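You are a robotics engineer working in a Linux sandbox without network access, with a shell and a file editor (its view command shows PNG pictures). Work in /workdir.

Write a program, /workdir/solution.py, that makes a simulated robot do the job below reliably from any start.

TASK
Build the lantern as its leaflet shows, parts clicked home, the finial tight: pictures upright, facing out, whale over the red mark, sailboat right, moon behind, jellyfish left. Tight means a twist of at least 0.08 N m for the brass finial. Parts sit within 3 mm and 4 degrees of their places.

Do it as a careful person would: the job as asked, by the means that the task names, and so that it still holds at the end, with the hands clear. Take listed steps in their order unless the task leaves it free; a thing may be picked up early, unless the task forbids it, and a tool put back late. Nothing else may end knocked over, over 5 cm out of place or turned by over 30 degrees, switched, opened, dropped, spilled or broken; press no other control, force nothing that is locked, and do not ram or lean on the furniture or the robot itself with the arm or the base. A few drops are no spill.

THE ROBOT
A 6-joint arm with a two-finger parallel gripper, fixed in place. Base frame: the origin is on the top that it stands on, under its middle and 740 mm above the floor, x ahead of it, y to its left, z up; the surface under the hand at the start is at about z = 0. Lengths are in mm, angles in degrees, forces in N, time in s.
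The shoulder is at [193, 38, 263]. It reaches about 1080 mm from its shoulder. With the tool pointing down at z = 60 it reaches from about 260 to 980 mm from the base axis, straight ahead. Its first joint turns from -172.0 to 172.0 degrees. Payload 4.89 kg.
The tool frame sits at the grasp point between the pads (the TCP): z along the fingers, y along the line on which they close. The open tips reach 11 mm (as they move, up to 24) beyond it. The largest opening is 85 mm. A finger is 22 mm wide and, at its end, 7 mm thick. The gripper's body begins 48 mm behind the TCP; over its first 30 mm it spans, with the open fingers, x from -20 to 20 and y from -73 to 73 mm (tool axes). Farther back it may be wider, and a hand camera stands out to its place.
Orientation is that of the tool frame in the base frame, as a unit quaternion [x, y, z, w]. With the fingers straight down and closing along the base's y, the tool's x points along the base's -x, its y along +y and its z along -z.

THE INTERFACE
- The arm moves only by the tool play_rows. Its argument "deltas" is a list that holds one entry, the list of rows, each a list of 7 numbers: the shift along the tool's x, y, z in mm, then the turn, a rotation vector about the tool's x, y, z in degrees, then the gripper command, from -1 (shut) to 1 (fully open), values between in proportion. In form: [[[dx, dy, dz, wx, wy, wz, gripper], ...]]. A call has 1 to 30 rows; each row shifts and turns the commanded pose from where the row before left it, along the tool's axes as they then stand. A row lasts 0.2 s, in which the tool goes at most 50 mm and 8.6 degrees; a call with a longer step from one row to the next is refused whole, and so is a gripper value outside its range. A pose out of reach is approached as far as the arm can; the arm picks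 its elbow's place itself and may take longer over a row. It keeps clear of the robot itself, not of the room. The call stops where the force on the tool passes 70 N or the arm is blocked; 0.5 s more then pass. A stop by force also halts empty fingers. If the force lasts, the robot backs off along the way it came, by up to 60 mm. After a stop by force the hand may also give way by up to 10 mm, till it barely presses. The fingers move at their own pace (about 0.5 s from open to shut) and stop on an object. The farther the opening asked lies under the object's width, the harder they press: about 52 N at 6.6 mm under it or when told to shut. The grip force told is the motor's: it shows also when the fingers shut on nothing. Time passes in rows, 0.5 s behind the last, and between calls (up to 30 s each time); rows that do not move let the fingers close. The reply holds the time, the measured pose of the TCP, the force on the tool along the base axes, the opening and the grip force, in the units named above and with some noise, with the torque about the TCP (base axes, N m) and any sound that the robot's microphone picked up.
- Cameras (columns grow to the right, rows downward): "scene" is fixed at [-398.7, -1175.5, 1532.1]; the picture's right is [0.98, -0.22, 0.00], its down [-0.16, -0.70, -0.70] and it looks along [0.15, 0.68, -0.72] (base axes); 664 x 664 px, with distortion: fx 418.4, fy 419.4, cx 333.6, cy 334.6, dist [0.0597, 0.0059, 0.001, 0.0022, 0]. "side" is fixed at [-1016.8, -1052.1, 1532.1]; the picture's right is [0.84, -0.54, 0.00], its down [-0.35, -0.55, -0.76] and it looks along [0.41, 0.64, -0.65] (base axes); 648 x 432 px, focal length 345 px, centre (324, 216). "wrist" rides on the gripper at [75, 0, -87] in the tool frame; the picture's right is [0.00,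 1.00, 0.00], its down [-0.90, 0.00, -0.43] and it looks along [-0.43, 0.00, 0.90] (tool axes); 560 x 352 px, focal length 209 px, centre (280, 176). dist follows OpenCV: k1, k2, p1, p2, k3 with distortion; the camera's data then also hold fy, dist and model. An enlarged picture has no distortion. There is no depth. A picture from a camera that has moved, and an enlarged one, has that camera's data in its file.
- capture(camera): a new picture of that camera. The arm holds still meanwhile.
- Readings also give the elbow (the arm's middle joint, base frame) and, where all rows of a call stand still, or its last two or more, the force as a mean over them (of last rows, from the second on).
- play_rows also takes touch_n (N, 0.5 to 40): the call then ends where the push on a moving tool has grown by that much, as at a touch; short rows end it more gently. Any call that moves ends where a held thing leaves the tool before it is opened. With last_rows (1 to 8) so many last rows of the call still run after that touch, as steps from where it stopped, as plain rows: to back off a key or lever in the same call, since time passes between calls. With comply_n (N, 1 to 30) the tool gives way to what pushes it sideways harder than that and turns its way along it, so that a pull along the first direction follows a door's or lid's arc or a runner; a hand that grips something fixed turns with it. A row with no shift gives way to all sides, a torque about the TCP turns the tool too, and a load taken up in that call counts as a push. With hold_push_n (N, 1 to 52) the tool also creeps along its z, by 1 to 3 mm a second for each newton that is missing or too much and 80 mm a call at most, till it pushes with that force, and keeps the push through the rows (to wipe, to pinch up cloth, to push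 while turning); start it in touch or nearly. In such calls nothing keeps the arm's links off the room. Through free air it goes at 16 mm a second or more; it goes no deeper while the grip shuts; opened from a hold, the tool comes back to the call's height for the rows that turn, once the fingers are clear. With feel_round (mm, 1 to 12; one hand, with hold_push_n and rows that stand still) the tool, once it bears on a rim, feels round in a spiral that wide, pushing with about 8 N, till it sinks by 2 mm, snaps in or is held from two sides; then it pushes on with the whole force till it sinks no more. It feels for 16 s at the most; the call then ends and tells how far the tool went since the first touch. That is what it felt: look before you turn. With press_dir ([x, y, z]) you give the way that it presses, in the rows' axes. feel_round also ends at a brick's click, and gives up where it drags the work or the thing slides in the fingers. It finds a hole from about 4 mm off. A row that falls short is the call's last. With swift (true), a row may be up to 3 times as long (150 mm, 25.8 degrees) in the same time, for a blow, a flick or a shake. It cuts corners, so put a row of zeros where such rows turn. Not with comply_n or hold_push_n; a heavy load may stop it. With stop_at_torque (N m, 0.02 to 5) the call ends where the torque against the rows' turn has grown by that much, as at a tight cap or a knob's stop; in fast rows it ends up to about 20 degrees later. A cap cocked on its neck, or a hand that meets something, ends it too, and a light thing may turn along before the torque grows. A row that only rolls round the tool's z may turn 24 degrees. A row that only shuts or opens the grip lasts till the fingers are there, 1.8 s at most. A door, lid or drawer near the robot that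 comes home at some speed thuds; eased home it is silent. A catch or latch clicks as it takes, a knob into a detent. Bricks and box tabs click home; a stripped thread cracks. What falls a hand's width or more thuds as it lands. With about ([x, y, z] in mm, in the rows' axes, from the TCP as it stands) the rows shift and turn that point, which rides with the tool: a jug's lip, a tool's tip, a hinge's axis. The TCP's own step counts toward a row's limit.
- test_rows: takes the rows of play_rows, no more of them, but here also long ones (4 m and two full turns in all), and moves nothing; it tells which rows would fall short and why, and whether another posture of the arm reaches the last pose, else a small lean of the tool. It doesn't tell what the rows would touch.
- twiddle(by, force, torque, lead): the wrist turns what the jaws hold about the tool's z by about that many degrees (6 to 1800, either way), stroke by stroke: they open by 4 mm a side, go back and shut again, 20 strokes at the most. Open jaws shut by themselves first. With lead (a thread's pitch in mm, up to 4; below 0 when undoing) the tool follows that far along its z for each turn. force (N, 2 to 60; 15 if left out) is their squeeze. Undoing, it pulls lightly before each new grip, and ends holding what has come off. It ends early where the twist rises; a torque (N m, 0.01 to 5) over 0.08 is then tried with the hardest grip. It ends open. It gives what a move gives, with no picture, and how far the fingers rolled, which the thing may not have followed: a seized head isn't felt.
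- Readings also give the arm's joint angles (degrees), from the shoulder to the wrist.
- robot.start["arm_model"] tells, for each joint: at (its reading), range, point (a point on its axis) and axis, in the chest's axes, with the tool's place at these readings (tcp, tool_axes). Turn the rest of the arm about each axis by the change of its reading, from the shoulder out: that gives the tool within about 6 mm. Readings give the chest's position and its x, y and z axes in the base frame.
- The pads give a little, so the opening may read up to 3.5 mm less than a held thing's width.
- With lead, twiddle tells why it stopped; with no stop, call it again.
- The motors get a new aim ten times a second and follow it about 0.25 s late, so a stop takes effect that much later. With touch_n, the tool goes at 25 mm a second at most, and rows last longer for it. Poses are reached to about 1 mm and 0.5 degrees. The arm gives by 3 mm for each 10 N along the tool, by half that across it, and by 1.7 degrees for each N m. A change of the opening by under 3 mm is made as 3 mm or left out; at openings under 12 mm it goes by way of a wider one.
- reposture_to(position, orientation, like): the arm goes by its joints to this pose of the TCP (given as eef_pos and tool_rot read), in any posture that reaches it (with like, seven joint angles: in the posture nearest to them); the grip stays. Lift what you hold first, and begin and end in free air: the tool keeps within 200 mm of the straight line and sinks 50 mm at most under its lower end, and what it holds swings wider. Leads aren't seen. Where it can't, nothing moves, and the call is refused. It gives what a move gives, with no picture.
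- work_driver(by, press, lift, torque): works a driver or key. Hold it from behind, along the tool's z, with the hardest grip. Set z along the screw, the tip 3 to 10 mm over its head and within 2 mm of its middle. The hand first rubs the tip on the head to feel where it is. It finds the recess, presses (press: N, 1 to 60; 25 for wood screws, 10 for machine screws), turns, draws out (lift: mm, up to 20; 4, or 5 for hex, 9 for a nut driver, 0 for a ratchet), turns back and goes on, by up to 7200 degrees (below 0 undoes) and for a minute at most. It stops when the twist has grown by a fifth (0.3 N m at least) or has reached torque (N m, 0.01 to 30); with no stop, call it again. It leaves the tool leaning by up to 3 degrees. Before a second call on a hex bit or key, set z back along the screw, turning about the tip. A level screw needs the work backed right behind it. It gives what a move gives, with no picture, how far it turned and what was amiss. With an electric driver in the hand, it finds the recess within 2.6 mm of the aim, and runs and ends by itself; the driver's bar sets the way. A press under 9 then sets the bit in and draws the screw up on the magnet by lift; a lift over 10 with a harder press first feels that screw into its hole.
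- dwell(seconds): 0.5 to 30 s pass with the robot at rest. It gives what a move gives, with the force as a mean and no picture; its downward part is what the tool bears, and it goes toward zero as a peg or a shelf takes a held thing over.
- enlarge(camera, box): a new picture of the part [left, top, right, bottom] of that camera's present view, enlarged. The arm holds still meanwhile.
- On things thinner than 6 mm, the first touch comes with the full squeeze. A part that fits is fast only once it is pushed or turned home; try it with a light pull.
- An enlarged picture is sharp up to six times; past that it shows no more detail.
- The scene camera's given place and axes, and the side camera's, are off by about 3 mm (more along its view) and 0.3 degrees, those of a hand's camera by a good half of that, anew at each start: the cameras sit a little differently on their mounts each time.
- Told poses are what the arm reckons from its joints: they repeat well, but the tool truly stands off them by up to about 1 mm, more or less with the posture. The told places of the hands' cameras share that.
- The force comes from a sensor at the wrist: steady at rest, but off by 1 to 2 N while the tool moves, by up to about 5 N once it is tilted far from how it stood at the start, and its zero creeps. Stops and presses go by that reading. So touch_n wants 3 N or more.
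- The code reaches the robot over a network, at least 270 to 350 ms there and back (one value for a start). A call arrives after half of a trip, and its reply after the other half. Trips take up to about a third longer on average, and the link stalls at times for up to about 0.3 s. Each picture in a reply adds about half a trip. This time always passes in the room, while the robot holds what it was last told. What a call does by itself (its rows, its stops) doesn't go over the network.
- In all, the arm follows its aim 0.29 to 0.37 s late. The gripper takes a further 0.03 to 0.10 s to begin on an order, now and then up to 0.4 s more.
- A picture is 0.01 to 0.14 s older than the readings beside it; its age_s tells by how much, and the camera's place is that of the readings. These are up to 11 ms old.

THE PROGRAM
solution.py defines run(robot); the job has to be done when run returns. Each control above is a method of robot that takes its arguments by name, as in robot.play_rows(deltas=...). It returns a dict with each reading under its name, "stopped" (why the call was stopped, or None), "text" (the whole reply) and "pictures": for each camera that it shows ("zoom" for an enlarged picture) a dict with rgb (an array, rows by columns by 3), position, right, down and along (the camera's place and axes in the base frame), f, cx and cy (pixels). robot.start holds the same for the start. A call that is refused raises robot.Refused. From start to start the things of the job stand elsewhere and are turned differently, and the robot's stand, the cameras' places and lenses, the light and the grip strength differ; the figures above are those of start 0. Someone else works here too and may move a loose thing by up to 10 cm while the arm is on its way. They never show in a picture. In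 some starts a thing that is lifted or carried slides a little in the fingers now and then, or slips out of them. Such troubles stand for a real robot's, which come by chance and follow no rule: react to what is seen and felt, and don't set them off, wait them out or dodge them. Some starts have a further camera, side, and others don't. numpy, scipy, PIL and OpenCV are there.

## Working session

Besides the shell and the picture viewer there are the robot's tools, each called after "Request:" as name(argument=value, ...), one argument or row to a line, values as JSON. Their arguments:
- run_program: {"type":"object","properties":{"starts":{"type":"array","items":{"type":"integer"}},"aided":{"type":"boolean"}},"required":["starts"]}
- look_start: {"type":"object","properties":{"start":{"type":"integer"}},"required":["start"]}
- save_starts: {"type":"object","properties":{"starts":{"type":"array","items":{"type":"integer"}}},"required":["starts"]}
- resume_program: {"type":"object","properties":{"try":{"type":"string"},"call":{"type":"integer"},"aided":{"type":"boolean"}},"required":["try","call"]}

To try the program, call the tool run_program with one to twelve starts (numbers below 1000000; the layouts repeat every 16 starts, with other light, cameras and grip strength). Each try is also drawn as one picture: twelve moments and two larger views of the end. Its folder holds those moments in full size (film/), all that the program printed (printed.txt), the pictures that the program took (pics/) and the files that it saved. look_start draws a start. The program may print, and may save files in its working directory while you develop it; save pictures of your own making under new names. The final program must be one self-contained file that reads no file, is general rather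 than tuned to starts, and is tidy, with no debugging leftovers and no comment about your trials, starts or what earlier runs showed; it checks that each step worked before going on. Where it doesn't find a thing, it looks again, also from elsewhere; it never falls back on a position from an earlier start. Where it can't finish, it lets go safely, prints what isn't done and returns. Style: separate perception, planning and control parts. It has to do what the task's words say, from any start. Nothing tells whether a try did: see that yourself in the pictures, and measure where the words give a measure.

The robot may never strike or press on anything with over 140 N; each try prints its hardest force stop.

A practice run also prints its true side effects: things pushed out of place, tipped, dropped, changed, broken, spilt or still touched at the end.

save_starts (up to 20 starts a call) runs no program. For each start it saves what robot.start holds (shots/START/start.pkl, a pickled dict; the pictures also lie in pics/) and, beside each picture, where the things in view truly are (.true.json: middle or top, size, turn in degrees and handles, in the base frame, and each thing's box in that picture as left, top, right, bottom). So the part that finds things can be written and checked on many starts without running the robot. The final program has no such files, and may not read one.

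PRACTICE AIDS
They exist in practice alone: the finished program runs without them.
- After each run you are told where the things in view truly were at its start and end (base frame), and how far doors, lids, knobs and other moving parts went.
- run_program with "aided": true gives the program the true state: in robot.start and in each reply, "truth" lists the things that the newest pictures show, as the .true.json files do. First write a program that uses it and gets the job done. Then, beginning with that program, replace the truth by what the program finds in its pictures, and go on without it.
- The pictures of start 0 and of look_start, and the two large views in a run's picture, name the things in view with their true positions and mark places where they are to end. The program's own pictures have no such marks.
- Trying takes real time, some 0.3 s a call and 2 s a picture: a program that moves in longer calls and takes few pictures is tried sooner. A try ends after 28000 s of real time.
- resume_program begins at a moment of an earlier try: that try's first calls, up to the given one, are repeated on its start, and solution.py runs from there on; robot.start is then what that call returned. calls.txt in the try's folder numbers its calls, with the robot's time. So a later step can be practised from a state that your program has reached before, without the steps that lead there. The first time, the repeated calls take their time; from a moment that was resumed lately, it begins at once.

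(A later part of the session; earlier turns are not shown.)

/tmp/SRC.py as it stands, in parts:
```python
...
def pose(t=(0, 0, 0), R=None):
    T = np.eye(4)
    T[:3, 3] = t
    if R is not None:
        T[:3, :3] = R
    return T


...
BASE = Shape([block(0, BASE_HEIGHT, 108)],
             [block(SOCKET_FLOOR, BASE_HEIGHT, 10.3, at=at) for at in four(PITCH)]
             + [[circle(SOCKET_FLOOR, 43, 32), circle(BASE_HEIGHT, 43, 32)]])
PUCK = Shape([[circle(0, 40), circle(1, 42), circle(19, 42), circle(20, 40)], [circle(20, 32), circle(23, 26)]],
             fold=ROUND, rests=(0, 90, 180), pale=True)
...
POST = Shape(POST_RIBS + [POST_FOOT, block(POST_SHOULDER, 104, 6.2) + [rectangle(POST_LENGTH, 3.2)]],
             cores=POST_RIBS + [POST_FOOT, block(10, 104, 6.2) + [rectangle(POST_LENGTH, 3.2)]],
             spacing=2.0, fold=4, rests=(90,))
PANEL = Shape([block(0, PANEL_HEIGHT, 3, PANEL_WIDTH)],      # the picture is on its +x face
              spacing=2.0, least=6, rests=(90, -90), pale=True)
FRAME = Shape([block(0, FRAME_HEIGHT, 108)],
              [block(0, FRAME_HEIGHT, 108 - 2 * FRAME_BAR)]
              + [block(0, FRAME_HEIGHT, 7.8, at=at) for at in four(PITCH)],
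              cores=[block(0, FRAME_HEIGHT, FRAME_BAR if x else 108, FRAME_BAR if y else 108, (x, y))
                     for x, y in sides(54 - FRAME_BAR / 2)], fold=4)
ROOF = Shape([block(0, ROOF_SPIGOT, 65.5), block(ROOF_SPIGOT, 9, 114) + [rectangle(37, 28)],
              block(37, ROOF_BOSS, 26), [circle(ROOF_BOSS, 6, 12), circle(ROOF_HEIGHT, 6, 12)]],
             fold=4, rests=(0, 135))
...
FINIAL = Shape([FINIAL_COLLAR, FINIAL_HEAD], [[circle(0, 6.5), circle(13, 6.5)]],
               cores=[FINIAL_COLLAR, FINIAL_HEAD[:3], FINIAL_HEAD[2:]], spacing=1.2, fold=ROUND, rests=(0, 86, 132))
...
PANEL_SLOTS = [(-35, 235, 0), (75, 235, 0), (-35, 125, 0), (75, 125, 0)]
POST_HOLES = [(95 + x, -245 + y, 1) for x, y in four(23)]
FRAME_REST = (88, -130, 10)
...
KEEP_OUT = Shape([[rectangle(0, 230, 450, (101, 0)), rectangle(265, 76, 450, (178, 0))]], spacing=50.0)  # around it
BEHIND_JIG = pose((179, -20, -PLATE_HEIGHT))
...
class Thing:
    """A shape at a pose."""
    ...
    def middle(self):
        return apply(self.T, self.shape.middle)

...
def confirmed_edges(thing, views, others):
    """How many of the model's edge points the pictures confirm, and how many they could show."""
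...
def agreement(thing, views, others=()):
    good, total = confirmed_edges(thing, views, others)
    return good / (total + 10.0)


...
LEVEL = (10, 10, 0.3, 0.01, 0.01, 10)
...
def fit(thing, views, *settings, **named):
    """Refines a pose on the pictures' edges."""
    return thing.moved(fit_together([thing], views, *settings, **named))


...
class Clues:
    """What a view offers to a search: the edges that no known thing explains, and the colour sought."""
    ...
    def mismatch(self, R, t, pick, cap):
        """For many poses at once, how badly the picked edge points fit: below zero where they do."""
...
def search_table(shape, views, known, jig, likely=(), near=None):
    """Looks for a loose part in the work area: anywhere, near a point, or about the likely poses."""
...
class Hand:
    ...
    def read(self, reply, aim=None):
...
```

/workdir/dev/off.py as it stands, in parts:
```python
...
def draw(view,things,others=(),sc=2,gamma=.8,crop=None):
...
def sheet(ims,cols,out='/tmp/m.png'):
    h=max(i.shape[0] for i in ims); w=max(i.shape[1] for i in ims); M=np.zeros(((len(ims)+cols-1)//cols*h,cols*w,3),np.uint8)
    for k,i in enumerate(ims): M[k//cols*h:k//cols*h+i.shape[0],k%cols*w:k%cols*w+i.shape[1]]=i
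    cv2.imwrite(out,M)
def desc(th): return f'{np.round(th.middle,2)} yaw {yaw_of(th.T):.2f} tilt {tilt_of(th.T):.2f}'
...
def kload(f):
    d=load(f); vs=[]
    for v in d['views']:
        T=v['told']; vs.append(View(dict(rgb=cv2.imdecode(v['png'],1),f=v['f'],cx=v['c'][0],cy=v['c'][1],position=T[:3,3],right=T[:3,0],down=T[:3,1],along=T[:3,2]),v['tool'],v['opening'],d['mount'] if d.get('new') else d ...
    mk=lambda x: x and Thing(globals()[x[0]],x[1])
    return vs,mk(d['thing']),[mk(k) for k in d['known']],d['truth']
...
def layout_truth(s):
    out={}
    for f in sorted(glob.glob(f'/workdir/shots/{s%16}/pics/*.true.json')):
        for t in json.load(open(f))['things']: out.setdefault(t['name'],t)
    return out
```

```bash
cd /workdir/dev; cat src/f_planning.py
```

```text
# ----------------------------------------------------------------------------
# Planning
# ----------------------------------------------------------------------------

COLUMN = np.array([60.0, 0.0, 263.0])   # the first joint's axis, at the shoulder's height
WRIST_OFFSET, TOOL_LENGTH = 134.0, 242.0
MAX_LEAN = 68.0         # of the tool, from straight down
MAX_SWING = 108.0       # of the first joint, before the shoulder meets the robot's pillar
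STAND_OFF = 45.0        # from where the hand comes in to a grip, along its fingers
LOOSE_HEIGHT = 68.0     # a loose part that has been moved unseen may stand this high


def pointing_down(yaw):
    """At yaw 0 the camera is on the -x side of the hand."""
    return turn(Z, yaw) @ np.diag([-1.0, 1.0, -1.0])


def lean_of(tool):
    return np.degrees(np.arccos(np.clip(-tool[..., 2, 2], -1, 1)))


def wrist_of(position, along):
    """The wrist's centre, the elbow's axis and the direction of the last link but one."""
    centre = position - TOOL_LENGTH * along
    dx, dy = centre[..., 0] - COLUMN[0], centre[..., 1] - COLUMN[1]
    bearing = np.arctan2(dy, dx) - np.arcsin(np.minimum(1.0, WRIST_OFFSET / np.hypot(dx, dy)))
    axis = np.stack([-np.sin(bearing), np.cos(bearing), 0 * bearing], -1)
    return centre, axis, unit(np.cross(along, axis))


def roll_of(tool):
    """The angle of the arm's last joint."""
    link = wrist_of(tool[..., :3, 3], tool[..., :3, 2])[2]
    return np.degrees(np.arctan2((link * tool[..., :3, 1]).sum(-1), -(link * tool[..., :3, 0]).sum(-1)))


def strain(tool):
    """How awkward a pose (or each of many) is for the arm; infinite if the joints can't take it."""
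    centre, axis, link = wrist_of(tool[..., :3, 3], tool[..., :3, 2])
    lean, swung = lean_of(tool), np.degrees(np.arccos(axis[..., 1]))
    stretch = np.linalg.norm(centre - 100 * link - WRIST_OFFSET * axis - COLUMN, axis=-1)
    possible = ((np.abs(roll_of(tool)) < 172) & (np.abs((tool[..., :3, 2] * axis).sum(-1)) < 0.85)
                & (lean < MAX_LEAN) & (swung < MAX_SWING) & (stretch > 145) & (stretch < 800))
    return np.where(possible, lean ** 2 / 40 + 10 * np.maximum(0.0, swung - MAX_SWING + 4), np.inf)


def links_clear(tool, relief):
    """Whether the wrist's links stay clear of the things."""
    centre, axis, link = wrist_of(tool[:3, 3], tool[:3, 2])
    joints = np.array([centre - 100 * link - k * axis for k in (-12, 40, 90, 140, 180)])
    return relief.lack(joints[:, None] + grid((-40, 0, 40), (-40, 0, 40), (-60,)), "wide").max() < 0


def line(start, goal, step):
    """Poses along a straight way. The last joint turns evenly, and so never through its stop."""
    lean = rotvec(swing(start[:3, 2], goal[:3, 2]))
    first, last = roll_of(start), roll_of(goal)
    count = max(1, int(np.ceil(np.linalg.norm(goal[:3, 3] - start[:3, 3]) / step)))
    while True:
        poses = [start]
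        for share in np.arange(1, count + 1) / count:
            position = start[:3, 3] + share * (goal[:3, 3] - start[:3, 3])
            along = turn(lean, share * np.linalg.norm(lean)) @ start[:3, 2]
            x = -turn(along, first + share * (last - first)) @ wrist_of(position, along)[2]
            poses.append(pose(position, np.c_[x, np.cross(along, x), along]))
        largest = max(np.linalg.norm(rotvec(a[:3, :3].T @ b[:3, :3])) for a, b in zip(poses, poses[1:]))
        if largest < 8.3:
            return poses[1:]
        count = int(count * largest / 8.3) + 1


WRIST_SKIN = np.vstack([solid.skin(14.0) for solid in WRIST])


@functools.lru_cache(maxsize=None)
def finger_skin(opening):
    return np.vstack([solid.skin(3.0) for solid in fingers(opening)[:4]] + [s.skin(6.0) for s in fingers(opening)[4:]])


def headroom_lacking(tool, relief, opening, load=None, floor=0.0):
    """How far the hand with its load has to rise to be well clear of everything, and of a floor."""
    points = [WRIST_SKIN, finger_skin(round(opening))]
    if load is not None:
        points.append(apply(load.T, load.shape.skin))
    points = apply(tool, np.vstack(points))
    return max(relief.lack(points, "wide"), floor - points[:, 2].min()) + 12.0


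def route(start, goal, relief, openings, load=None):
    """Corners of a way: up as far as the things in between call for, across, and down."""
    def at_height(tool, z):
        return shifted(tool, (z - tool[2, 3]) * Z)

    floor = LOOSE_HEIGHT if np.linalg.norm((goal - start)[:2, 3]) > 60 else 0.0
    level = max(headroom_lacking(tool, relief, opening, load, floor) for opening in set(openings)
                for tool in [at_height(start, 0)] + line(at_height(start, 0), at_height(goal, 0), 12.0))
    return [at_height(start, max(level, start[2, 3])), at_height(goal, max(level, goal[2, 3])), goal]


def viewpoint(target, distance, yaw, aside=0.0, ahead=12.0):
    """The tool pose from which the camera sees the target ahead of its nadir and to its side."""
    R = pointing_down(yaw)
    sight = unit([-np.tan(np.radians(ahead)), np.tan(np.radians(aside)), 1.0])
    return pose(target - R @ (CAMERA + distance * sight), R)


def easy_yaw(point, yaw, period):
    """Of the yaws that differ by the period, the one that suits the wrist and keeps the camera off the leaflet."""
    def effort(option):
        roll = roll_of(pose(point, pointing_down(option)))
        return abs(roll + 50) + 1000 * (abs(roll) > 160)
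    return min(yaw + np.arange(0, 360, period), key=effort)


def stereo_views(things, obstacles, relief, yaws):
    """Two tool poses from which the camera sees much of the things, from different sides.

    The first of the yaws is kept unless another one gives a much better sight.
    """
    corners = np.vstack([apply(thing.T, thing.shape.corners) for thing in things])
    target, radius = (corners.min(0) + corners.max(0)) / 2, np.linalg.norm(np.ptp(corners, axis=0)) / 2
    points = apply(things[0].T, things[0].shape.skin[::len(things[0].shape.skin) // 60 + 1])
    pairs = []
    for yaw in yaws:
        options = []
        for aside in (-27, 27, -14, 14, 0, -38, 38):
            distance = max(170, 115 + 1.5 * radius)
            while headroom_lacking(viewpoint(target, distance, yaw, aside), relief, 85) > 0:
                distance += 10
            tool = viewpoint(target, distance, yaw, aside)
            hidden = np.any([thing.hides(points, apply(tool, CAMERA)) for thing in obstacles], axis=0)
            if abs(roll_of(tool)) < 173:
                options.append((hidden.mean() + distance / 1500, aside, tool))
        pairs += [(a[0] + b[0] + abs(abs(a[1] - b[1]) - 54) / 300 + abs(a[1] + b[1]) / 1000 + 0.3 * (yaw != yaws[0]),
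                   [a[2], b[2]]) for a, b in itertools.combinations(options, 2) if abs(a[1] - b[1]) > 20]
    return [pair for _, pair in sorted(pairs, key=lambda entry: entry[0])]


class Pinch:
    """Two opposite faces of a part that the pads can take.

    centre lies between them, axis is their normal and face their half width and height.
    The tips may reach as far as depth beyond the centre.
    """

    def __init__(self, centre, axis, width, face, depth, final=True):
        self.centre, self.axis, self.width, self.depth, self.final = np.array(centre), axis, width, depth, final
        spread = grid(np.linspace(-face[0], face[0], 5), np.arange(-face[1], face[1] + 0.1))
        self.face = self.centre + spread[:, :1] * np.cross(Z, axis) + spread[:, 1:] * Z
        self.cell = 2 * face[0] / 5

    def grip(self, lean):
        """The tool's pose in the part's frame. At a lean of 0 the fingers come from the part's top."""
        along = turn(self.axis, lean) @ -Z
        return pose(self.centre + (self.depth - tip_depth(self.width)) * along,
                    np.c_[np.cross(self.axis, along), self.axis, along])

    def area(self, grip):
        """How much of a face the pad covers."""
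        x, _, z = apply(inverse(grip), self.face).T
        tip = tip_depth(self.width)
        return self.cell * np.sum((np.abs(x) < 11) & (z < tip) & (z > tip - 36))


def directions(count):
    return [turn(Z, 360 * k / count) @ X for k in range(count)]


PINCHES = {
    PUCK: [Pinch((0, 0, 10), axis, 42, (2, 9), -0.6) for axis in directions(ROUND)]
    + [Pinch((0, 0, 10), axis, 42, (2, 9), 9, False) for axis in directions(ROUND)],
    POST: [Pinch((0, 0, z), axis, 14, (7, min(14, 96 - z, z - 10)), 10, 30 < z < 90) for z in (82, 68, 55, 42, 93, 28, 16)
           for axis in directions(4)],
    PANEL: [Pinch((0, 0, z), axis, 3, (20, 13), 10, z > 70) for z in (75, 13) for axis in (X, -X)]
    + [Pinch((0, 0, z), axis, PANEL_WIDTH, (1.5, 12), 10, False) for axis in (Y, -Y) for z in (75, 58, 30, 13)],
    FRAME: [Pinch((x, y, 4.5), sign * unit((x, y, 0)), FRAME_BAR, (20, 4.5), 9)
            for x, y in sides(54 - FRAME_BAR / 2) for sign in (1, -1)],
    ROOF: [Pinch((0, 0, 44), axis, 26, (13, 7), 5.5) for axis in directions(4)],
    FINIAL: [Pinch((0, 0, 10), axis, 22, (2, 4.5), 7) for axis in directions(ROUND)],
}
LEAST_AREA = {PUCK: 20, POST: 70, PANEL: 3, FRAME: 110, ROOF: 180, FINIAL: 18}


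class Transfer:
    """A way to take a part and put it somewhere: the grip, and the openings before and after."""

    def __init__(self, part, target, grip, width, opening, release, effort):
        self.part, self.target, self.grip, self.effort = part, target, grip, effort
        self.width, self.opening, self.release = width, opening, release

    @property
    def pick(self):
        return self.part.T @ self.grip

    @property
    def place(self):
        return self.target @ self.grip

    def turn_part(self, flip):
        """Takes into account that the part's frame is another one than was thought."""
        self.part, self.target = Thing(self.part.shape, self.part.T @ flip), self.target @ flip
        self.grip = inverse(flip) @ self.grip


class Drag:
    """A way to slide a part: the tool's pose with the shut tips on it, and the shift."""

    def __init__(self, tool, shift):
        self.tool, self.shift = tool, shift


def alike(a, b):
    return np.linalg.norm((a - b)[:3, 3]) < 10 and np.linalg.norm(rotvec(a[:3, :3].T @ b[:3, :3])) < 20


def stood_off(tool, distance=STAND_OFF):
    return tool @ pose((0, 0, -distance))


class Planner:
    """Plans how one kind of part can be moved among the things of a relief."""

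    def __init__(self, shape, relief):
        self.shape, self.relief, self.accesses = shape, relief, {}
        kinds = list(itertools.product(PINCHES[shape], range(-180, 180, 9)))
        self.pinches = [pinch for pinch, _ in kinds]
        self.grips = np.array([pinch.grip(lean) for pinch, lean in kinds])
        self.dislike = np.array([0.5 * abs(pinch.centre[2] - self.pinches[0].centre[2]) for pinch in self.pinches])
        # A final grip puts the part into its seat. All but a post are taken squarely from their top for that.
        self.final = np.array([pinch.final and (lean == 0 or shape is POST) for pinch, lean in kinds])

    def hand_clear(self, tool, opening):
        return (self.relief.lack(apply(tool, WRIST_SKIN), "wide") < -2
                and self.relief.lack(apply(tool, finger_skin(opening))) < 0.2)

    def access(self, T, k):
        """For grip k on the part at this pose: how far the tips stay back, and the opening. None if it is barred."""
        key = (T.tobytes(), k)
        if key not in self.accesses:
            tool = T @ self.grips[k]
            self.accesses[key] = self._access(T, self.pinches[k], self.grips[k]) if links_clear(tool, self.relief) else None
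        return self.accesses[key]

    def _access(self, T, pinch, grip):
        spare = -0.2 if self.shape is PANEL else 0.8
        tips = np.vstack([finger_skin(min(85, round(pinch.width + gap))) for gap in (0, 5)])
        tips, back = tips[tips[:, 2] > tip_depth(pinch.width) - 25], 0.0
        for _ in range(4):
            lack = (self.relief.lack(apply(T @ stood_off(grip, back), tips)) + spare) / -(T @ grip)[2, 2]
            if lack < 0.1:
                break
            back += lack
        grip = stood_off(grip, back)
        if lack > 0.1 or pinch.area(grip) < LEAST_AREA[self.shape]:
            return None
        for opening in (min(85, round(pinch.width + gap)) for gap in (18, 13, 8, 5)):
            if all(self.hand_clear(stood_off(T @ grip, way), opening) for way in (0.3, 15, 30, 45)):
                own = apply(inverse(grip), self.shape.skin)
                fits = all(solid.distance(own).min() > 0.5 for solid in fingers(round(pinch.width))[4:] + WRIST)
                return (back, opening) if fits else None
        return None

    def pick_efforts(self, part):
        """The effort of each grip, things in the way aside."""
        picks = part.T @ self.grips
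        cant = np.abs(picks[:, 2, 1])
        return np.where(cant < 0.62, strain(picks) + 150 * cant + 0.1 * np.abs(roll_of(picks) + 50) + self.dislike, np.inf)

    def freedom(self, part):
        """In how many ways the part can be gripped."""
        return sum(bool(self.access(part.T, k)) for k in np.flatnonzero(self.pick_efforts(part) < 150))

    def transfers(self, part, targets, final=False):
        """Yields workable transfers to any of the targets, the easiest first."""
        part = part.levelled()
        efforts = self.pick_efforts(part)
        usable = np.flatnonzero(np.isfinite(efforts) & (self.final | (not final)))
        if len(targets) > 50:
            usable = np.array([k for k in usable if self.access(part.T, k)], int)
        picks, places = part.T @ self.grips[usable], np.reshape(targets, (-1, 1, 4, 4)) @ self.grips[usable]
        spin = np.degrees(np.arccos(np.clip((picks[:, :3, 1] * places[..., :3, 1]).sum(-1), -1, 1)))
        way = np.linalg.norm(picks[:, :3, 3] - places[..., :3, 3], axis=-1)
        efforts = efforts[usable] + strain(places) + 0.15 * spin + 0.03 * way
        options = np.argwhere(np.isfinite(efforts) & (np.abs(places[..., 2, 1]) < 0.1))
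        for t, g in options[np.argsort(efforts[tuple(options.T)])]:
            k, width = usable[g], self.pinches[usable[g]].width
            there = self.access(targets[t], k)
            here = there and self.access(part.T, k)
            if here:
                yield Transfer(part, targets[t], stood_off(self.grips[k], max(here[0], there[0])), width,
                               here[1], min(there[1], width + 13), efforts[t, g])

    def stands(self, places, seats):
        """Those of the places from which the part can go straight into its seat."""
        verdicts = {}
        for T in places:
            key = (T[:3, 3].round().tobytes(), round(yaw_of(T)) % (360 // self.shape.fold))
            if key not in verdicts:
                verdicts[key] = any(self.transfers(Thing(self.shape, T), seats, True))
            if verdicts[key]:
                yield T

    def detours(self, part, rests, stands, seats):
        """Transfers to resting places from which the part can go on to a stand or its seat, the easiest first.

        After them come those to where it can be gripped in the most ways.
        """
        firsts, plans = {}, []
        for transfer in self.transfers(part, rests):
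            if firsts.setdefault(transfer.target.tobytes(), transfer) is transfer:
                there = Thing(self.shape, transfer.target)
                onward = next(itertools.chain(self.transfers(there, seats, True), self.transfers(there, stands)), None)
                plans += [(transfer.effort + 2 * onward.effort, transfer)] if onward else []
            if len(plans) > 14 or len(firsts) > 150:
                break
        yield from (transfer for _, transfer in sorted(plans, key=lambda plan: plan[0]))
        yield from sorted(firsts.values(), key=lambda transfer: -self.freedom(Thing(self.shape, transfer.target)))

    def drags(self, part, rests):
        """Yields drags that slide the part to where it can be taken, the shortest first."""
        def clear(tool):
            return strain(tool) < 60 and links_clear(tool, self.relief) and self.hand_clear(tool, 0)

        skin, top = apply(part.T, self.shape.skin), Relief([part], part.middle)
        spots = np.unique(np.round((skin - part.middle)[:, :2] / 14) * 14, axis=0) + part.middle[:2]
        spots = [spot for spot in spots if top.lack(np.array([[*spot, 0.0]]), "inner") > 0]
        tips = finger_skin(0)[finger_skin(0)[:, 2] > tip_depth(0) - 8]
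        tools = [pose((*spot, 0), turn(axis, lean) @ pointing_down(yaw)) for spot in spots for yaw in range(0, 360, 45)
                 for axis, lean in [(X, 0)] + [(axis, 25) for axis in directions(4)]]
        tools = [stood_off(tool, tip_depth(0)) for tool in tools]
        tools = [shifted(tool, top.lack(apply(tool, tips), "exact") * Z) for tool in tools]
        tools.sort(key=lambda tool: strain(tool) + np.linalg.norm(apply(tool, tip_depth(0) * Z) - part.middle))
        tools = list(itertools.islice((tool for tool in tools if clear(tool) and clear(stood_off(tool))), 30))
        for shift in (way * direction for way in (25, 50, 80, 120, 170) for direction in directions(12)):
            sweep = np.linspace(0, 1, int(np.linalg.norm(shift) / 6) + 1)[1:, None] * shift
            if self.relief.lack(skin + sweep[:, None], "inner").max() < 1.0:
                tool = next((tool for tool in tools if all(clear(shifted(tool, by)) for by in sweep[::-3])), None)
                moved = Thing(self.shape, shifted(part.T, shift)).at_rest(self.relief).levelled()
                if tool is not None and self.freedom(moved) > 1 and any(self.transfers(moved, rests)):
                    yield Drag(tool, shift)


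def free_spots(shape, relief, jig, near, count):
    """Level places with room for the part, near a point and apart from each other."""
    size = 2 * int(max(0.7 * shape.radius, 24)) + 1
    kernel = np.ones((size, size), np.uint8)
    high, low = cv2.dilate(relief.exact, kernel), cv2.erode(relief.exact, kernel)
    crowd = cv2.dilate(relief.exact, np.ones((size + 70, size + 70), np.uint8))
    spots = apply(jig.T, grid(np.arange(-150, 141, 10), np.arange(-370, 281, 10), [0]))
    x, y = np.round(spots[:, :2] - relief.origin).astype(int).T
    spots[:, 2] = high[x, y]
    effort = np.linalg.norm(spots - near, axis=1) + 2 * crowd[x, y]
    usable = (high[x, y] - low[x, y] < 0.5) & (high[x, y] < jig.T[2, 3] + 1)
    chosen = []
    for spot in spots[usable][np.argsort(effort[usable])]:
        if len(chosen) < count and all(np.linalg.norm(spot - other) > 55 for other in chosen):
            chosen.append(spot)
    return chosen


def resting_places(shape, relief, spots):
    """Poses in which the shape rests at one of the spots, turned all ways."""
    poses = []
    for spot, tilt, yaw in itertools.product(spots, shape.rests, range(0, 360, 30)):
        R = turn(Z, yaw) @ turn(Y, tilt)
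        below = (shape.corners @ R.T)[:, 2].min()
        poses.append(pose(spot - (R @ shape.middle) * (1, 1, 0) - below * Z, R))
    return [T for T in poses if relief.lack(apply(T, shape.skin), "wide") < 0.5]
```

```bash
cd /workdir/dev; cat src/g_control.py src/e_pictures.py; cat off.py; cat shim.py; cat build.py; cat t17.py
```

```text
# ----------------------------------------------------------------------------
# Control
# ----------------------------------------------------------------------------

class Hand:
    """Moves, grips and looks. It keeps track of the pose that the arm has been told: its aim."""

    def __init__(self, robot):
        self.robot = robot
        self.order = 85.0           # the opening asked of the fingers
        self.load = None            # the held part, in the tool frame
        self.width = 0.0            # its width between the pads
        self.clicks = 0
        self.read(robot.start)
        picture = robot.start["pictures"]["wrist"]
        self.told_mount = self.mount = inverse(self.pose) @ told_place(picture)
        self.lens = View(picture, self.pose, self.opening, self.mount)
        self.room = self.fixed_view(robot.start["pictures"]["scene"])

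    def read(self, reply, aim=None):
        self.pose = pose(reply["eef_pos"], Rotation.from_quat(reply["tool_rot"]).as_matrix())
        self.force, self.opening = np.array(reply["ft_force"], float), reply["opening"]
        self.stopped = reply["stopped"] or ("out of reach" if "out of reach" in reply["text"] else "")
        self.aim = self.pose if aim is None or self.stopped else aim
        self.clicks += bool(re.search(r"heard:.*(snap|click)", reply["text"]))
        note_reply(self, reply)  # DEV
        if self.load is not None and ("left the tool" in self.stopped or self.opening < 0.5 * self.width):
            place, self.load = self.load.moved(self.pose), None
            raise Dropped(place)

    def rows(self, poses):
        steps = [inverse(a) @ b for a, b in zip([self.aim] + poses, poses)]
        order = np.clip(self.order / 42.5 - 1, -1, 1)
        return [[float(v) for v in (*step[:3, 3], *rotvec(step[:3, :3]), order)] for step in steps]

    def play(self, poses, **options):
        """Runs through the poses. Returns whether the arm was stopped on its way."""
        for first in range(0, len(poses), 30):
            part = poses[first:first + 30]
            self.read(self.robot.play_rows(deltas=[self.rows(part)], **options), part[-1])
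            if self.stopped:
                return True
        return False

    def can_reach(self, corners):
        """Asks the robot whether the straight ways through these poses are in reach."""
        legs = [line(a, b, 50.0) for a, b in zip([self.aim] + corners, corners) if np.abs(a - b).max() > 0.003]
        stride = next(n for n in itertools.count(1) if sum(-(-len(leg) // n) for leg in legs) <= 30)
        rows = self.rows([tool for leg in legs for tool in leg[::-stride][::-1]])
        try:
            return not rows or "would fall short" not in self.robot.test_rows(deltas=[rows])["text"]
        except self.robot.Refused:
            return False

    def move(self, *corners, step=None):
        """A move through free air that ends at rest."""
        step, poses = step or (40.0 if self.load is None else 22.0), []
        for start, goal in zip((self.aim,) + corners, corners):
            if np.abs(start - goal).max() > 0.002:
                way = [start] + line(start, goal, step)
                poses += way[1:-1] + line(way[-2], goal, 0.4 * step) + [goal]
        poses += [corners[-1]] * (2 if len(poses) > 3 else 1)
        if self.play(poses):
            raise Trouble("a move fell short: " + self.stopped)
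        error = self.pose[:3, 3] - self.aim[:3, 3]
        if np.linalg.norm(error) > 2.5 or angle_between(self.pose[:3, 0], self.aim[:3, 0]) > 1:
            self.aim = self.pose
        else:
            self.aim = shifted(self.aim, 0.4 * error)

    def settle(self, goal, point=(0, 0, 0)):
        """Goes to a pose nearby, and corrects a point of the tool that stays too far off sideways."""
        self.move(goal, step=10.0)
        for _ in range(3):
            error = apply(goal, point) - apply(self.pose, point)
            if np.linalg.norm(error[:2]) < 0.55:
                break
            self.move(shifted(self.aim, 0.8 * error))

    def feel(self, by, force, step):
        """Shifts the tool until it meets something. Returns how far it stayed short."""
        goal = self.pose[:3, 3] + by
        count = int(np.ceil(np.linalg.norm(by) / step))
        self.play([shifted(self.aim, by * k / count) for k in range(1, count + 1)], touch_n=force)
        return float((goal - self.pose[:3, 3]) @ unit(by))

    def nudge(self, by):
        self.play([shifted(self.aim, by)])

    def press(self, way, limit, zero, steps=18):
        """Pushes along the way, giving way sideways, until a click or the limit. Returns whether it clicked."""
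        clicks, inward = self.clicks, unit((COLUMN - self.pose[:3, 3]) * (1, 1, 0))
        for _ in range(steps):
            force = self.force - zero
            push = -force @ way
            if self.clicks > clicks or push > limit or self.stopped and push > limit - 15 > 0:
                break
            depth = np.clip(0.3 * (limit + 2 - push), 1.0, 3.0)
            self.nudge(depth * way + 0.12 * (force + push * way) + 0.15 * depth * inward * (push > 5))
        self.relax(zero)
        return self.clicks > clicks

    def relax(self, zero):
        """Gives way until the tool hardly bears on anything."""
        for _ in range(5):
            force = self.pose[:3, :3].T @ (self.force - zero)
            if np.linalg.norm(force) < 4:
                break
            self.nudge(self.pose[:3, :3] @ (force * (0.13, 0.13, 0.27)))

    def grip(self, opening):
        self.order = opening
        self.play([self.aim])

    def let_go(self, opening):
        self.load = None
        self.grip(opening)

    def twiddle(self, by, torque, lead):
        """Turns what stands between the fingers. Returns by how much."""
        reply = self.robot.twiddle(by=by, force=15, torque=torque, lead=lead)
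        self.read(reply)
        return reply.get("fingers rolled", 0.0)

    def look(self, points=None):
        """A picture of the hand camera, enlarged around the points if any are given."""
        if points is None:
            reply = self.robot.capture(camera="wrist")
            picture = reply["pictures"]["wrist"]
        else:
            full = self.lens.size
            uv = np.clip(self.lens.project(apply(self.lens.tool @ inverse(self.pose), points)), 0, full)
            size = full * np.clip(np.max(np.ptp(uv, axis=0) / full), 0.17, 1.0)
            corner = np.clip((uv.min(0) + uv.max(0) - size) / 2, 0, full - size)
            reply = self.robot.enlarge(camera="wrist", box=[int(round(v)) for v in (*corner, *(corner + size))])
            picture = reply["pictures"]["zoom"]
        note_picture(self, reply, picture)  # DEV
        self.pose = pose(self.pose[:3, 3], told_place(picture)[:3, :3] @ self.told_mount[:3, :3].T)
        return View(picture, self.pose, self.opening, self.mount)

    def fixed_view(self, picture):
        return View(picture, self.pose, self.opening, inverse(self.pose) @ told_place(picture))

    def look_from_room(self, point):
        """A picture of the scene camera, enlarged around the point."""
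        size = self.room.size / 6
        corner = np.clip(self.room.project(point) - size / 2, 0, self.room.size - size)
        reply = self.robot.enlarge(camera="scene", box=[int(round(v)) for v in (*corner, *(corner + size))])
        return self.fixed_view(reply["pictures"]["zoom"])


HALF_TURNS = [turned(np.eye(4), R, PANEL.middle) for R in (np.eye(3), turn(Z, 180), turn(X, 180), turn(Y, 180))]
PICTURE_NAMES = ("whale", "sailboat", "moon", "jellyfish")
PICTURE_SKETCHES = """
.................... .................... #################### ....................
.................... .................... #################### ....................
.................... ..........+......... #################### ........+##+........
.................... ..........++........ ######+..########### ......+######+......
....+.+.+........... ..........+#........ #####+..############ .....+########+.....
.....+++............ .........++#+....... ####+...#####+###### .....##########+....
......+...........+. ........+++##....... ####...+############ ....############....
......+.........+##. ........+++##+...... ###+...+############ ....############....
......+.........+#+. .......+++####...... ###+...+############ ....############....
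....+#####++....+#+. .......+++####...... ###+....########+### .....+.+.+.+..+.....
...##########...##.. ......+++++###+..... ###+....+########### .....+.+.+.+..+.....
..################.. ......+++++####..... ###+.....########### .....+.+.+.+..+.....
.+##.#############.. .....++++++####+.... ####......+######### ....+..+.+..+.+.....
.+###############+.. .....++++++#####.... ####+..........+#### ....+..+.+..+.+.....
..#############+.... ....+++++++#####+... #####+........+##### ....+..+..+.+..+....
...##########+...... ....+++++++##++++... #######......####### ....+..+..+.+..+....
.....+####++........ .......++++++....... #################### ....+..+..+.+.+.....
.................... ...##############+.. ##+################# .....+..+.+.+.+.....
.................... ...+#############... #################### .....+..+.+.+.+.....
..+++....+++....+++. ....############+... #################### .....+..+.+.+.+.....
#################### +++++###########++++ #################### .....+.+.+.+..+.....
#################### ++++++++++++++++++++ ###++++++##++++++### .....+.+.+.+..+.....
#################### ++++++++++++++++++++ ++++++++++++++++++++ .....+.+.+.+........
#################### ++++++++++++++++++++ ++++++++++++++++++++ ....................
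"""
PICTURES = {name: np.array([[{"#": 0.0, "+": 0.45, ".": 1.0}[c] for c in row.split()[k]]
                            for row in PICTURE_SKETCHES.split("\n") if row])
            for k, name in enumerate(PICTURE_NAMES)}


def panel_face(panel, view, known):
    """The brightness of the panel's +x face on the sketches' raster, and which of its cells can be seen."""
    rows, columns = PICTURES["whale"].shape
    cells = grid(np.linspace(PANEL_HEIGHT - 4, 4, 2 * rows), np.linspace(-33.5, 33.5, 2 * columns))
    points = apply(panel.T, np.c_[np.full(len(cells), 1.5), cells[:, 1], cells[:, 0]])
    uv = view.project(points)
    seen = view.inside(uv) & (unit(view.eye - points) @ panel.T[:3, 0] > 0.2)
    for solid in view.fingers:
        seen &= ~solid.hides(apply(inverse(view.tool), points), apply(inverse(view.tool), view.eye))
    for thing in known:
        seen &= ~thing.hides(points, view.eye)
    grey = sample(cv2.GaussianBlur(view.rgb.mean(2).astype(np.float32), (0, 0), 0.8), uv.reshape(2 * rows, -1, 2))
    return np.log(grey.reshape(rows, 2, columns, 2).mean((1, 3)) + 5), seen.reshape(rows, 2, columns, 2).all((1, 3))


def likeness(brightness, seen, sketch):
    """The correlation of a face with a sketch, with slow changes of the light taken out of both."""
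    def detail(image):
        mean, weight = (cv2.GaussianBlur(a * seen, (0, 0), 3.5) for a in (image.astype(float), 1.0))
        return unit((image - mean / (weight + 1e-9))[seen])
    return float(detail(brightness) @ detail(sketch)) if seen.mean() > 0.3 else 0.0


def read_panel(panel, views, known, expected):
    """Tells a panel's picture and its pose, with the picture upright on the +x face.

    If no picture shows, the name is None and the pose is the one most like the expected one.
    """
    options = [Thing(PANEL, panel.T @ flip) for flip in HALF_TURNS]
    faces = [(option, panel_face(option, view, known)) for option in options for view in views]
    score, name, best = max(((likeness(*face, sketch), name, option) for option, face in faces
                             for name, sketch in PICTURES.items()), key=lambda entry: entry[0])
    note("read", score, name)  # DEV
    if score > 0.55:
        return name, best
    shown = [max(face[1].mean() for other, face in faces if other is option) > 0.6 for option in options]
    return None, min(zip(shown, options), key=lambda pair: (pair[0], pair[1].error(expected)[1]))[1]


def upright_picture(panel, view, name):
    """The half turn that sets a panel's picture upright, told from a far camera whose aim is not exact. None if unclear."""
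    shifts = [pose(shift) for shift in grid([0], np.arange(-15, 16, 3), np.arange(-24, 25, 3))]
    scores = [max(likeness(*panel_face(Thing(PANEL, panel.T @ flip @ shift), view, ()), PICTURES[name])
                  for shift in shifts) for flip in HALF_TURNS[::2]]
    note("far picture", *scores)  # DEV
    keep("far", [view], panel)  # DEV
    return HALF_TURNS[::2][np.argmax(scores)] if max(scores) > 0.5 and np.ptp(scores) > 0.08 else None
import glob,pickle,sys,time
src=''.join(open(f).read() for f in sorted(glob.glob('/workdir/dev/src/[a-z]_*.py')))
exec(compile(src,'SRC','exec'))
open('/tmp/SRC.py','w').write(src)
def load(f): return pickle.load(open(f,'rb'))
def oldview(f,mount=np.eye(4),opening=85):
    p=load(f); T=pose(p['eef'],Rotation.from_quat(p['rot']).as_matrix()); v=View(p,T,opening,mount@inverse(T)@told_place(p)); v.truth=p.get('truth'); return v
def draw(view,things,others=(),sc=2,gamma=.8,crop=None):
    im=cv2.resize((255*(view.rgb[...,::-1]/255.)**gamma).astype(np.uint8),None,fx=sc,fy=sc,interpolation=cv2.INTER_CUBIC)
    for th in things:
        pts,_,off,w=match_edges(th,view,.5,[o for o in others if o is not th])
        for q,o,ww in zip(view.project(pts),off,w):
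            ok=ww>0 and abs(o)<max(1,.45*view.scale(th.middle))
            cv2.circle(im,(int(q[0]*sc*8-4),int(q[1]*sc*8-4)),8,(0,255,0) if ok else (0,0,255),-1,cv2.LINE_AA,3)
    if crop:
        u,v=view.project(things[0].middle)*sc; u=int(np.clip(u-crop/2,0,im.shape[1]-crop)); v=int(np.clip(v-crop/2,0,im.shape[0]-crop)); im=im[v:v+crop,u:u+crop]
    return im
def sheet(ims,cols,out='/tmp/m.png'):
    h=max(i.shape[0] for i in ims); w=max(i.shape[1] for i in ims); M=np.zeros(((len(ims)+cols-1)//cols*h,cols*w,3),np.uint8)
    for k,i in enumerate(ims): M[k//cols*h:k//cols*h+i.shape[0],k%cols*w:k%cols*w+i.shape[1]]=i
    cv2.imwrite(out,M)
def desc(th): return f'{np.round(th.middle,2)} yaw {yaw_of(th.T):.2f} tilt {tilt_of(th.T):.2f}'
def note(*a): pass
def kload(f):
    d=load(f); vs=[]
    for v in d['views']:
        T=v['told']; vs.append(View(dict(rgb=cv2.imdecode(v['png'],1),f=v['f'],cx=v['c'][0],cy=v['c'][1],position=T[:3,3],right=T[:3,0],down=T[:3,1],along=T[:3,2]),v['tool'],v['opening'],d['mount'] if d.get('new') else d['mount']@inverse(v['tool'])@T))
    mk=lambda x: x and Thing(globals()[x[0]],x[1])
    return vs,mk(d['thing']),[mk(k) for k in d['known']],d['truth']
def nominal():
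    T=upright([235,-490,9]); P={'base':Thing(BASE,T),'top frame':Thing(FRAME,T@pose(FRAME_REST))}
    for k,h in enumerate(POST_HOLES): P[f'post {k+1}']=Thing(POST,T@pose(h))
    for n,h in zip(('whale','jellyfish','moon','sailboat'),PANEL_SLOTS): P[n+' panel']=Thing(PANEL,T@upright(h,180))
    return Thing(JIG,T),P
def tdesc(x): return f'<{x[0,3]:.1f} {x[1,3]:.1f} {x[2,3]:.1f} lean{lean_of(x):.0f} roll{roll_of(x):.0f} cam{x[2,0]:+.1f}>'
import json
def layout_truth(s):
    out={}
    for f in sorted(glob.glob(f'/workdir/shots/{s%16}/pics/*.true.json')):
        for t in json.load(open(f))['things']: out.setdefault(t['name'],t)
    return out


# ---- development shim (not part of the final program)
import pickle as _pickle, time as _time
_LOG = None; _HAND = None; _N = [0]; _TRUTH = {}
def _fmt(x):
    if isinstance(x, Thing): return f'[{x.middle[0]:.1f} {x.middle[1]:.1f} {x.middle[2]:.1f} y{yaw_of(x.T):.1f} t{tilt_of(x.T):.1f}]'
    if isinstance(x, np.ndarray) and x.shape == (4, 4): return f'<{x[0,3]:.1f} {x[1,3]:.1f} {x[2,3]:.1f} lean{lean_of(x):.0f} roll{roll_of(x):.0f}>'
    if isinstance(x, np.ndarray): return '(' + ' '.join(f'{v:.2f}' for v in x.ravel()) + ')'
    if isinstance(x, (float, np.floating)): return f'{x:.2f}'
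    return str(x)
def note(*a):
    global _LOG
    if _LOG is None: _LOG = open('log.txt', 'w')
    print(*[_fmt(x) for x in a], file=_LOG, flush=True)
def note_reply(hand, r):
    global _HAND
    _HAND = hand
    skip = ('clock', 'eef_pos', 'tool_rot', 'ft_force', 'torque:', 'opening', 'gripper_force', 'joint', 'elbow', 'chest', 'truth', 'mean force', 'stopped in row')
    extra = [l[:150] for l in r['text'].split('\n') if l and not l.startswith(skip) and not r.get('pictures')]
    _TRUTH['now'] = r.get('truth') or _TRUTH.get('now') or []
    note('      .', r['clock'], hand.pose, hand.pose[:3, 3] - hand.aim[:3, 3], 'F', r['ft_force'], 'T', r['torque'], 'o', r['opening'], (r['stopped'] or '')[:60], 'PIC' if r.get('pictures') else '', *extra)
def note_picture(hand, r, pic):
    note('      .  pic', told_place(pic)[:3, 3] - apply(hand.pose, hand.told_mount[:3, 3]))
    _TRUTH['now'] = r.get('truth') or _TRUTH.get('now') or []
def _near(thing):
    ts = [t for t in _TRUTH.get('now', []) if 'jig' not in t['name'] and 'leaflet' not in t['name']]
    key = {PUCK: 'puck', POST: 'post', PANEL: 'panel', FRAME: 'frame', ROOF: 'roof', FINIAL: 'finial', BASE: 'base'}.get(thing.shape, '?')
    ts = [t for t in ts if key in t['name']]
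    return min(ts, key=lambda t: np.linalg.norm(thing.middle - t['centre'])) if ts else None
_NAMES = {v: k for k, v in list(globals().items()) if isinstance(v, Shape)}
def keep(tag, views, thing=None, known=()):
    _N[0] += 1
    t = thing and _near(thing)
    if t: note('   truth', t['name'], t['centre'], t['yaw'], t['tilt'], '#', _N[0])
    data = dict(views=[dict(png=cv2.imencode('.png', v.rgb)[1], f=v.focal, c=v.centre, told=v.told, tool=v.tool, opening=v.opening) for v in views],
                mount=_HAND.mount, new=True, thing=thing and (_NAMES[thing.shape], thing.T), known=[(_NAMES[k.shape], k.T) for k in known], truth=_TRUTH.get('now'))
    with open(f'k{_N[0]:03d}_{tag.replace(" ", "_")}.pkl', 'wb') as f: _pickle.dump(data, f)
def dev_truth(hand, pat):
    r = hand.robot.capture(camera='scene')
    for t in r.get('truth', []):
        if pat in t['name']: note('   truth', t['name'], t['centre'], t['yaw'], t['tilt'], t['foot_top_z'])
import glob,sys,re
src=''.join(open(f).read() for f in sorted(glob.glob('/workdir/dev/src/[a-z]_*.py')))
mode=sys.argv[1]
if mode=='final':
    src=''.join(l for l in src.splitlines(True) if not l.rstrip().endswith('# DEV'))
else:
    src+=open('/workdir/dev/shim.py').read()
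    for extra in sys.argv[2:]: src+='\n'+open(extra).read()
compile(src,'solution.py','exec')
open('/workdir/solution.py','w').write(src)
print(mode,len(src.splitlines()),'lines')
# survey regression
exec(open('/workdir/dev/off.py').read())
import re
for f in sorted(sum([glob.glob(f'../runs/{p}/k002_survey.pkl') for p in sys.argv[1:]],[])):
    vs,jig,_,tr=kload(f); s=int(re.search(r'start(\d+)',f)[1]); tr=layout_truth(s)
    known=[Thing(KEEP_OUT,jig.T@BEHIND_JIG),jig,Thing(BASE,jig.T),Thing(FRAME,jig.T@pose(FRAME_REST))]+[Thing(POST,jig.T@pose(a)) for a in POST_HOLES]+[Thing(PANEL,jig.T@pose(a)) for a in PANEL_SLOTS]
    out=f[8:-16]; t0=time.time()
    for key,sh in (('lantern roof',ROOF),('brass finial',FINIAL),('led puck',PUCK)):
        r=search_table(sh,vs,known,jig)
        if not r: out+=' | none'; continue
        sc,p=r[0]; e=np.linalg.norm(p.middle-tr[key]['centre']); rival=max([s2 for s2,q in r if q.error(p)[0]>20],default=0)
        out+=f' | {sc:.2f} e{e:.0f} rival {rival:.2f}'+(' BAD' if e>10 else ''); known.append(p)
    print(out,f'{time.time()-t0:.0f}s',flush=True)
```

```bash
cd /workdir/dev; cat > t21.py <<'E'
exec(open('/workdir/dev/off.py').read())
vs,jig,_,tr=kload('../runs/018_start15/k002_survey.pkl')
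T=layout_truth(15)['led puck']; print(T)
p=Thing(PUCK,pose(np.array(T['centre'])-PUCK.middle))
print(agreement(p,vs), [confirmed_edges(p,[v],()) for v in vs])
p2=fit(p,vs,LEVEL,2.0); print(desc(p2),agreement(p2,vs))
sheet([draw(v,[p2],sc=2) for v in vs]+[cv2.resize(vs[0].rgb[...,::-1],None,fx=2,fy=2)],2)
E
python3 t21.py
```

```text
{'name': 'led puck', 'centre': [225.0, -618.0, 21.0], 'size': [42.0, 42.0, 23.0], 'yaw': 139.0, 'tilt': 0, 'foot_top_z': [9.0, 32.0], 'box': [506, 418, 519, 428]}
0.6437041945685077 [(np.int64(109), np.float32(180.70235)), (np.int64(95), np.float32(156.26407)), (np.int64(126), np.float32(165.6914))]
[ 225.   -617.61   20.79] yaw 0.43 tilt 0.00 0.6767183223640709
```

View /tmp/m.png

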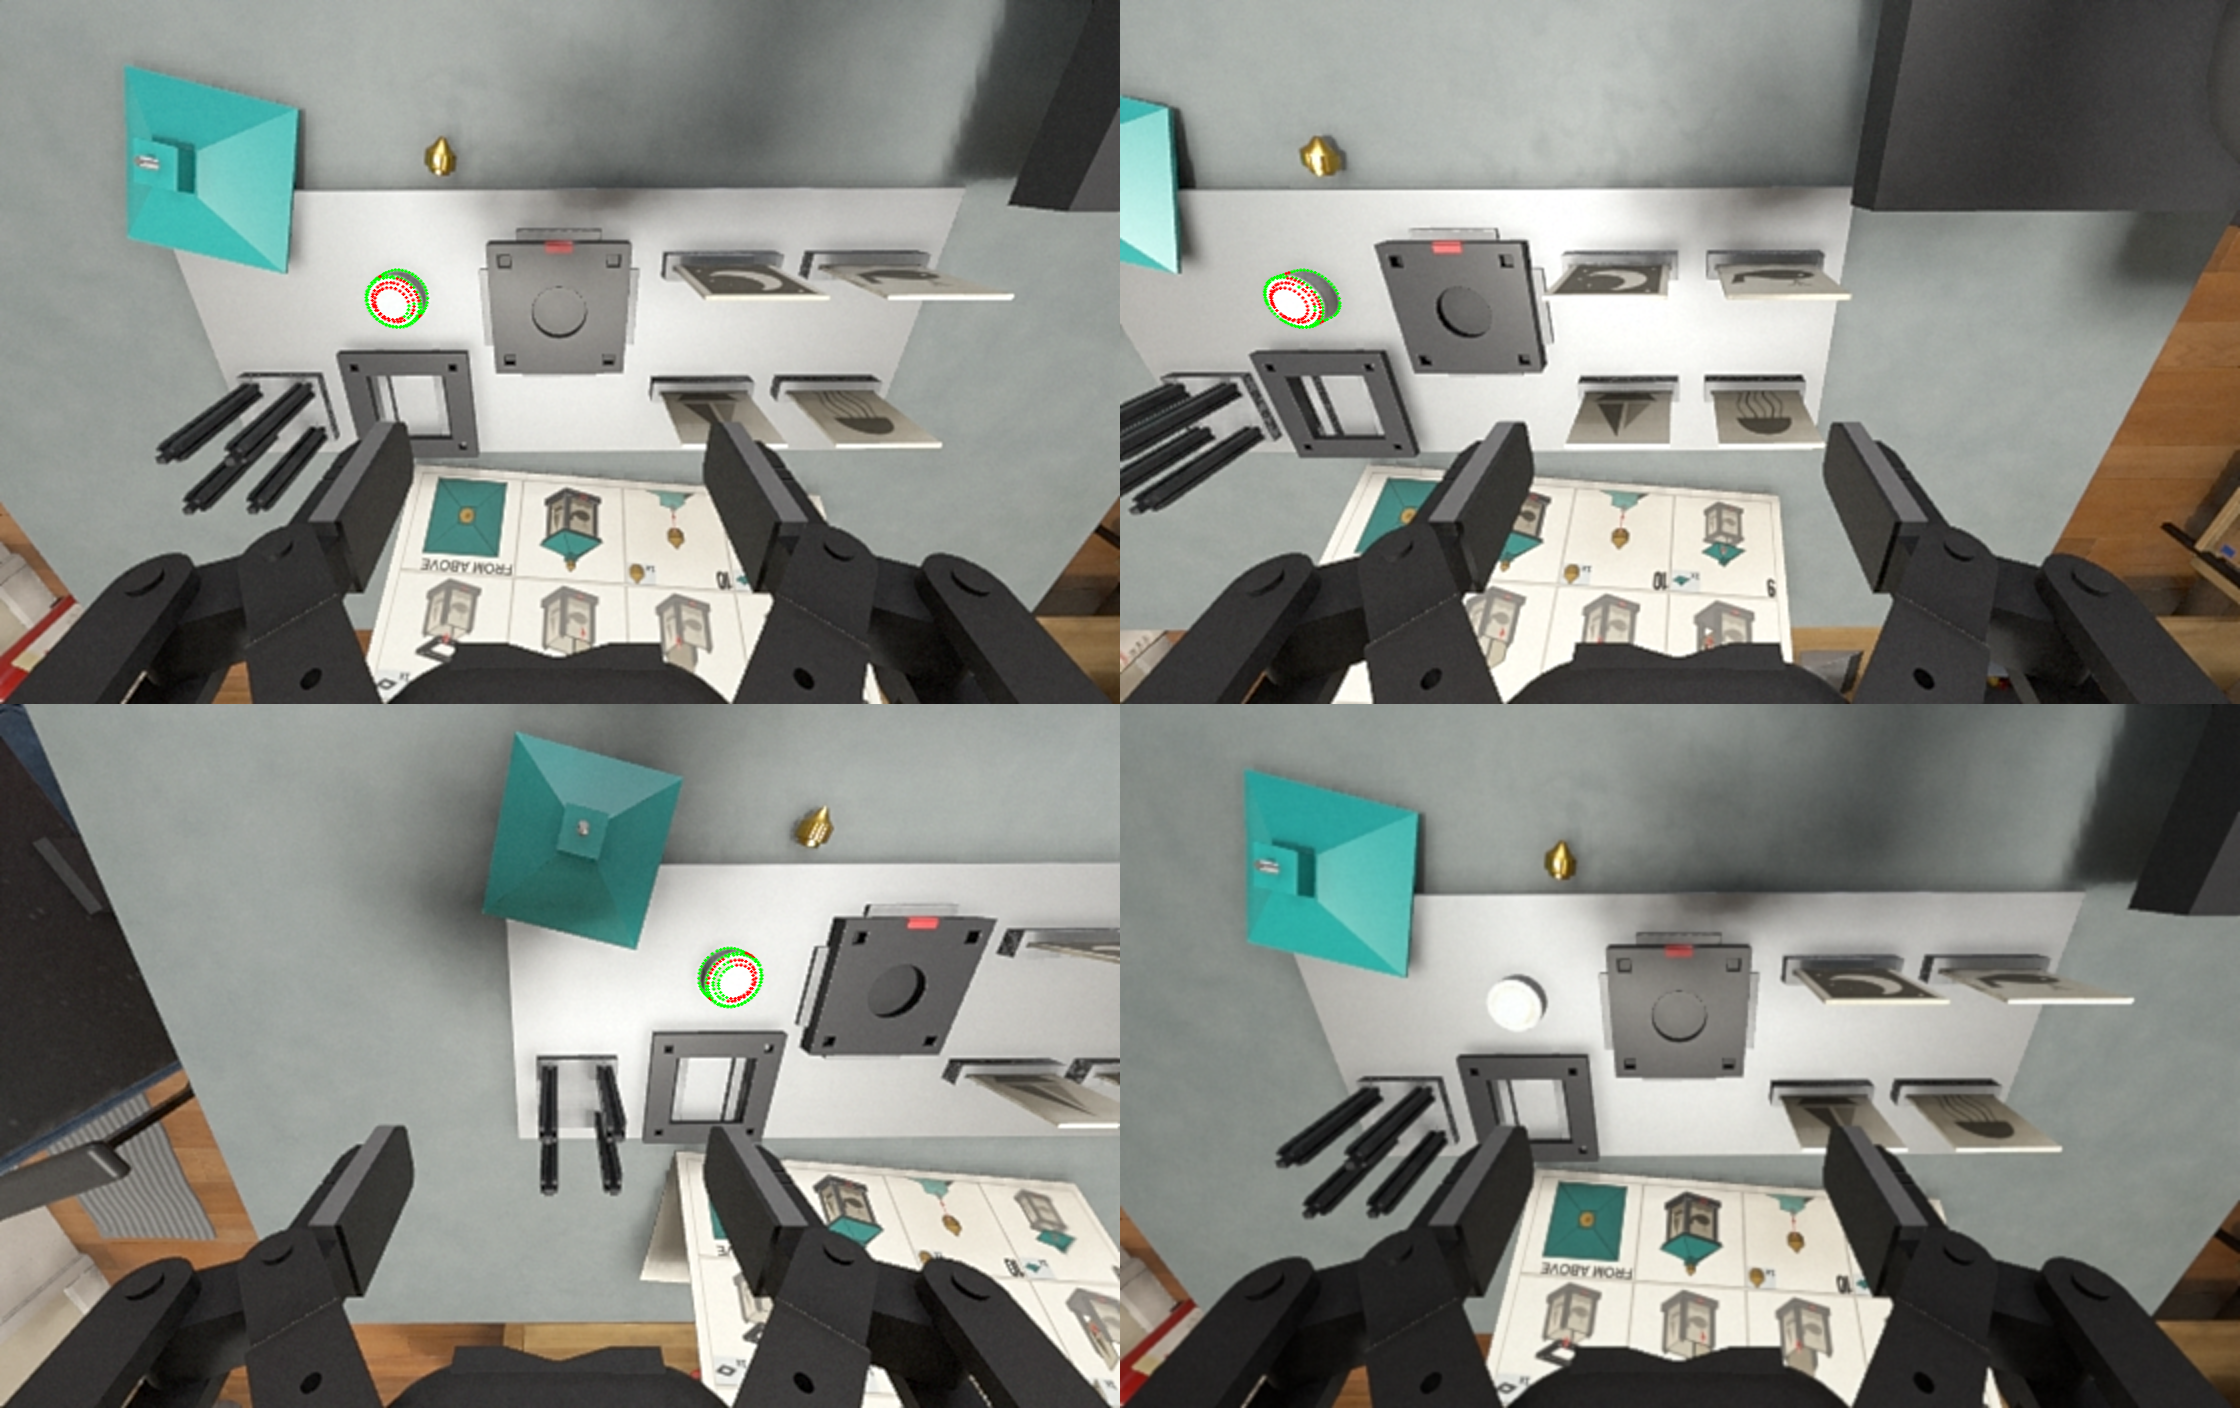

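```bash
cd /workdir/dev; cat > t21.py <<'E'
exec(open('/workdir/dev/off.py').read())
vs,jig,_,tr=kload('../runs/018_start15/k002_survey.pkl')
T=layout_truth(15)['led puck']
p=Thing(PUCK,pose(np.array(T['centre'])-PUCK.middle))
known=[Thing(KEEP_OUT,jig.T@BEHIND_JIG),jig,Thing(BASE,jig.T),Thing(FRAME,jig.T@pose(FRAME_REST))]+[Thing(POST,jig.T@pose(a)) for a in POST_HOLES]+[Thing(PANEL,jig.T@pose(a)) for a in PANEL_SLOTS]
for sh in (ROOF,FINIAL): known.append(search_table(sh,vs,known,jig)[0][1])
cl=[Clues(v,PUCK,known) for v in vs]
def mm(p,cap): return [float(c.mismatch(p.T[None,:3,:3],p.middle[None],slice(None),cap)[0].round(3)) for c in cl]
print('true',mm(p,12),mm(p,4))
for sc,q in search_table(PUCK,vs,known,jig): print(round(sc,2),desc(q),mm(q,12),mm(q,4))
ims=[]
for c in cl:
    im=c.view.rgb[...,::-1].copy(); im[c.blind]=im[c.blind]//2+np.array([100,0,0],np.uint8); im[c.marks]=(0,0,255); ims.append(cv2.resize(im,None,fx=2,fy=2,interpolation=0))
sheet(ims,2)
E
python3 t21.py
```

```text
true [-0.144, -0.143, -0.154] [-0.049, -0.077, -0.093]
0.42 [ 168.14 -104.85   22.02] yaw -166.26 tilt 97.00 [-0.031, -0.044, 0.0] [-0.012, -0.018, 0.0]
0.29 [ 149.65 -123.85   25.1 ] yaw -11.25 tilt 88.67 [-0.027, 0.011, 0.0] [-0.0, 0.047, 0.0]
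```

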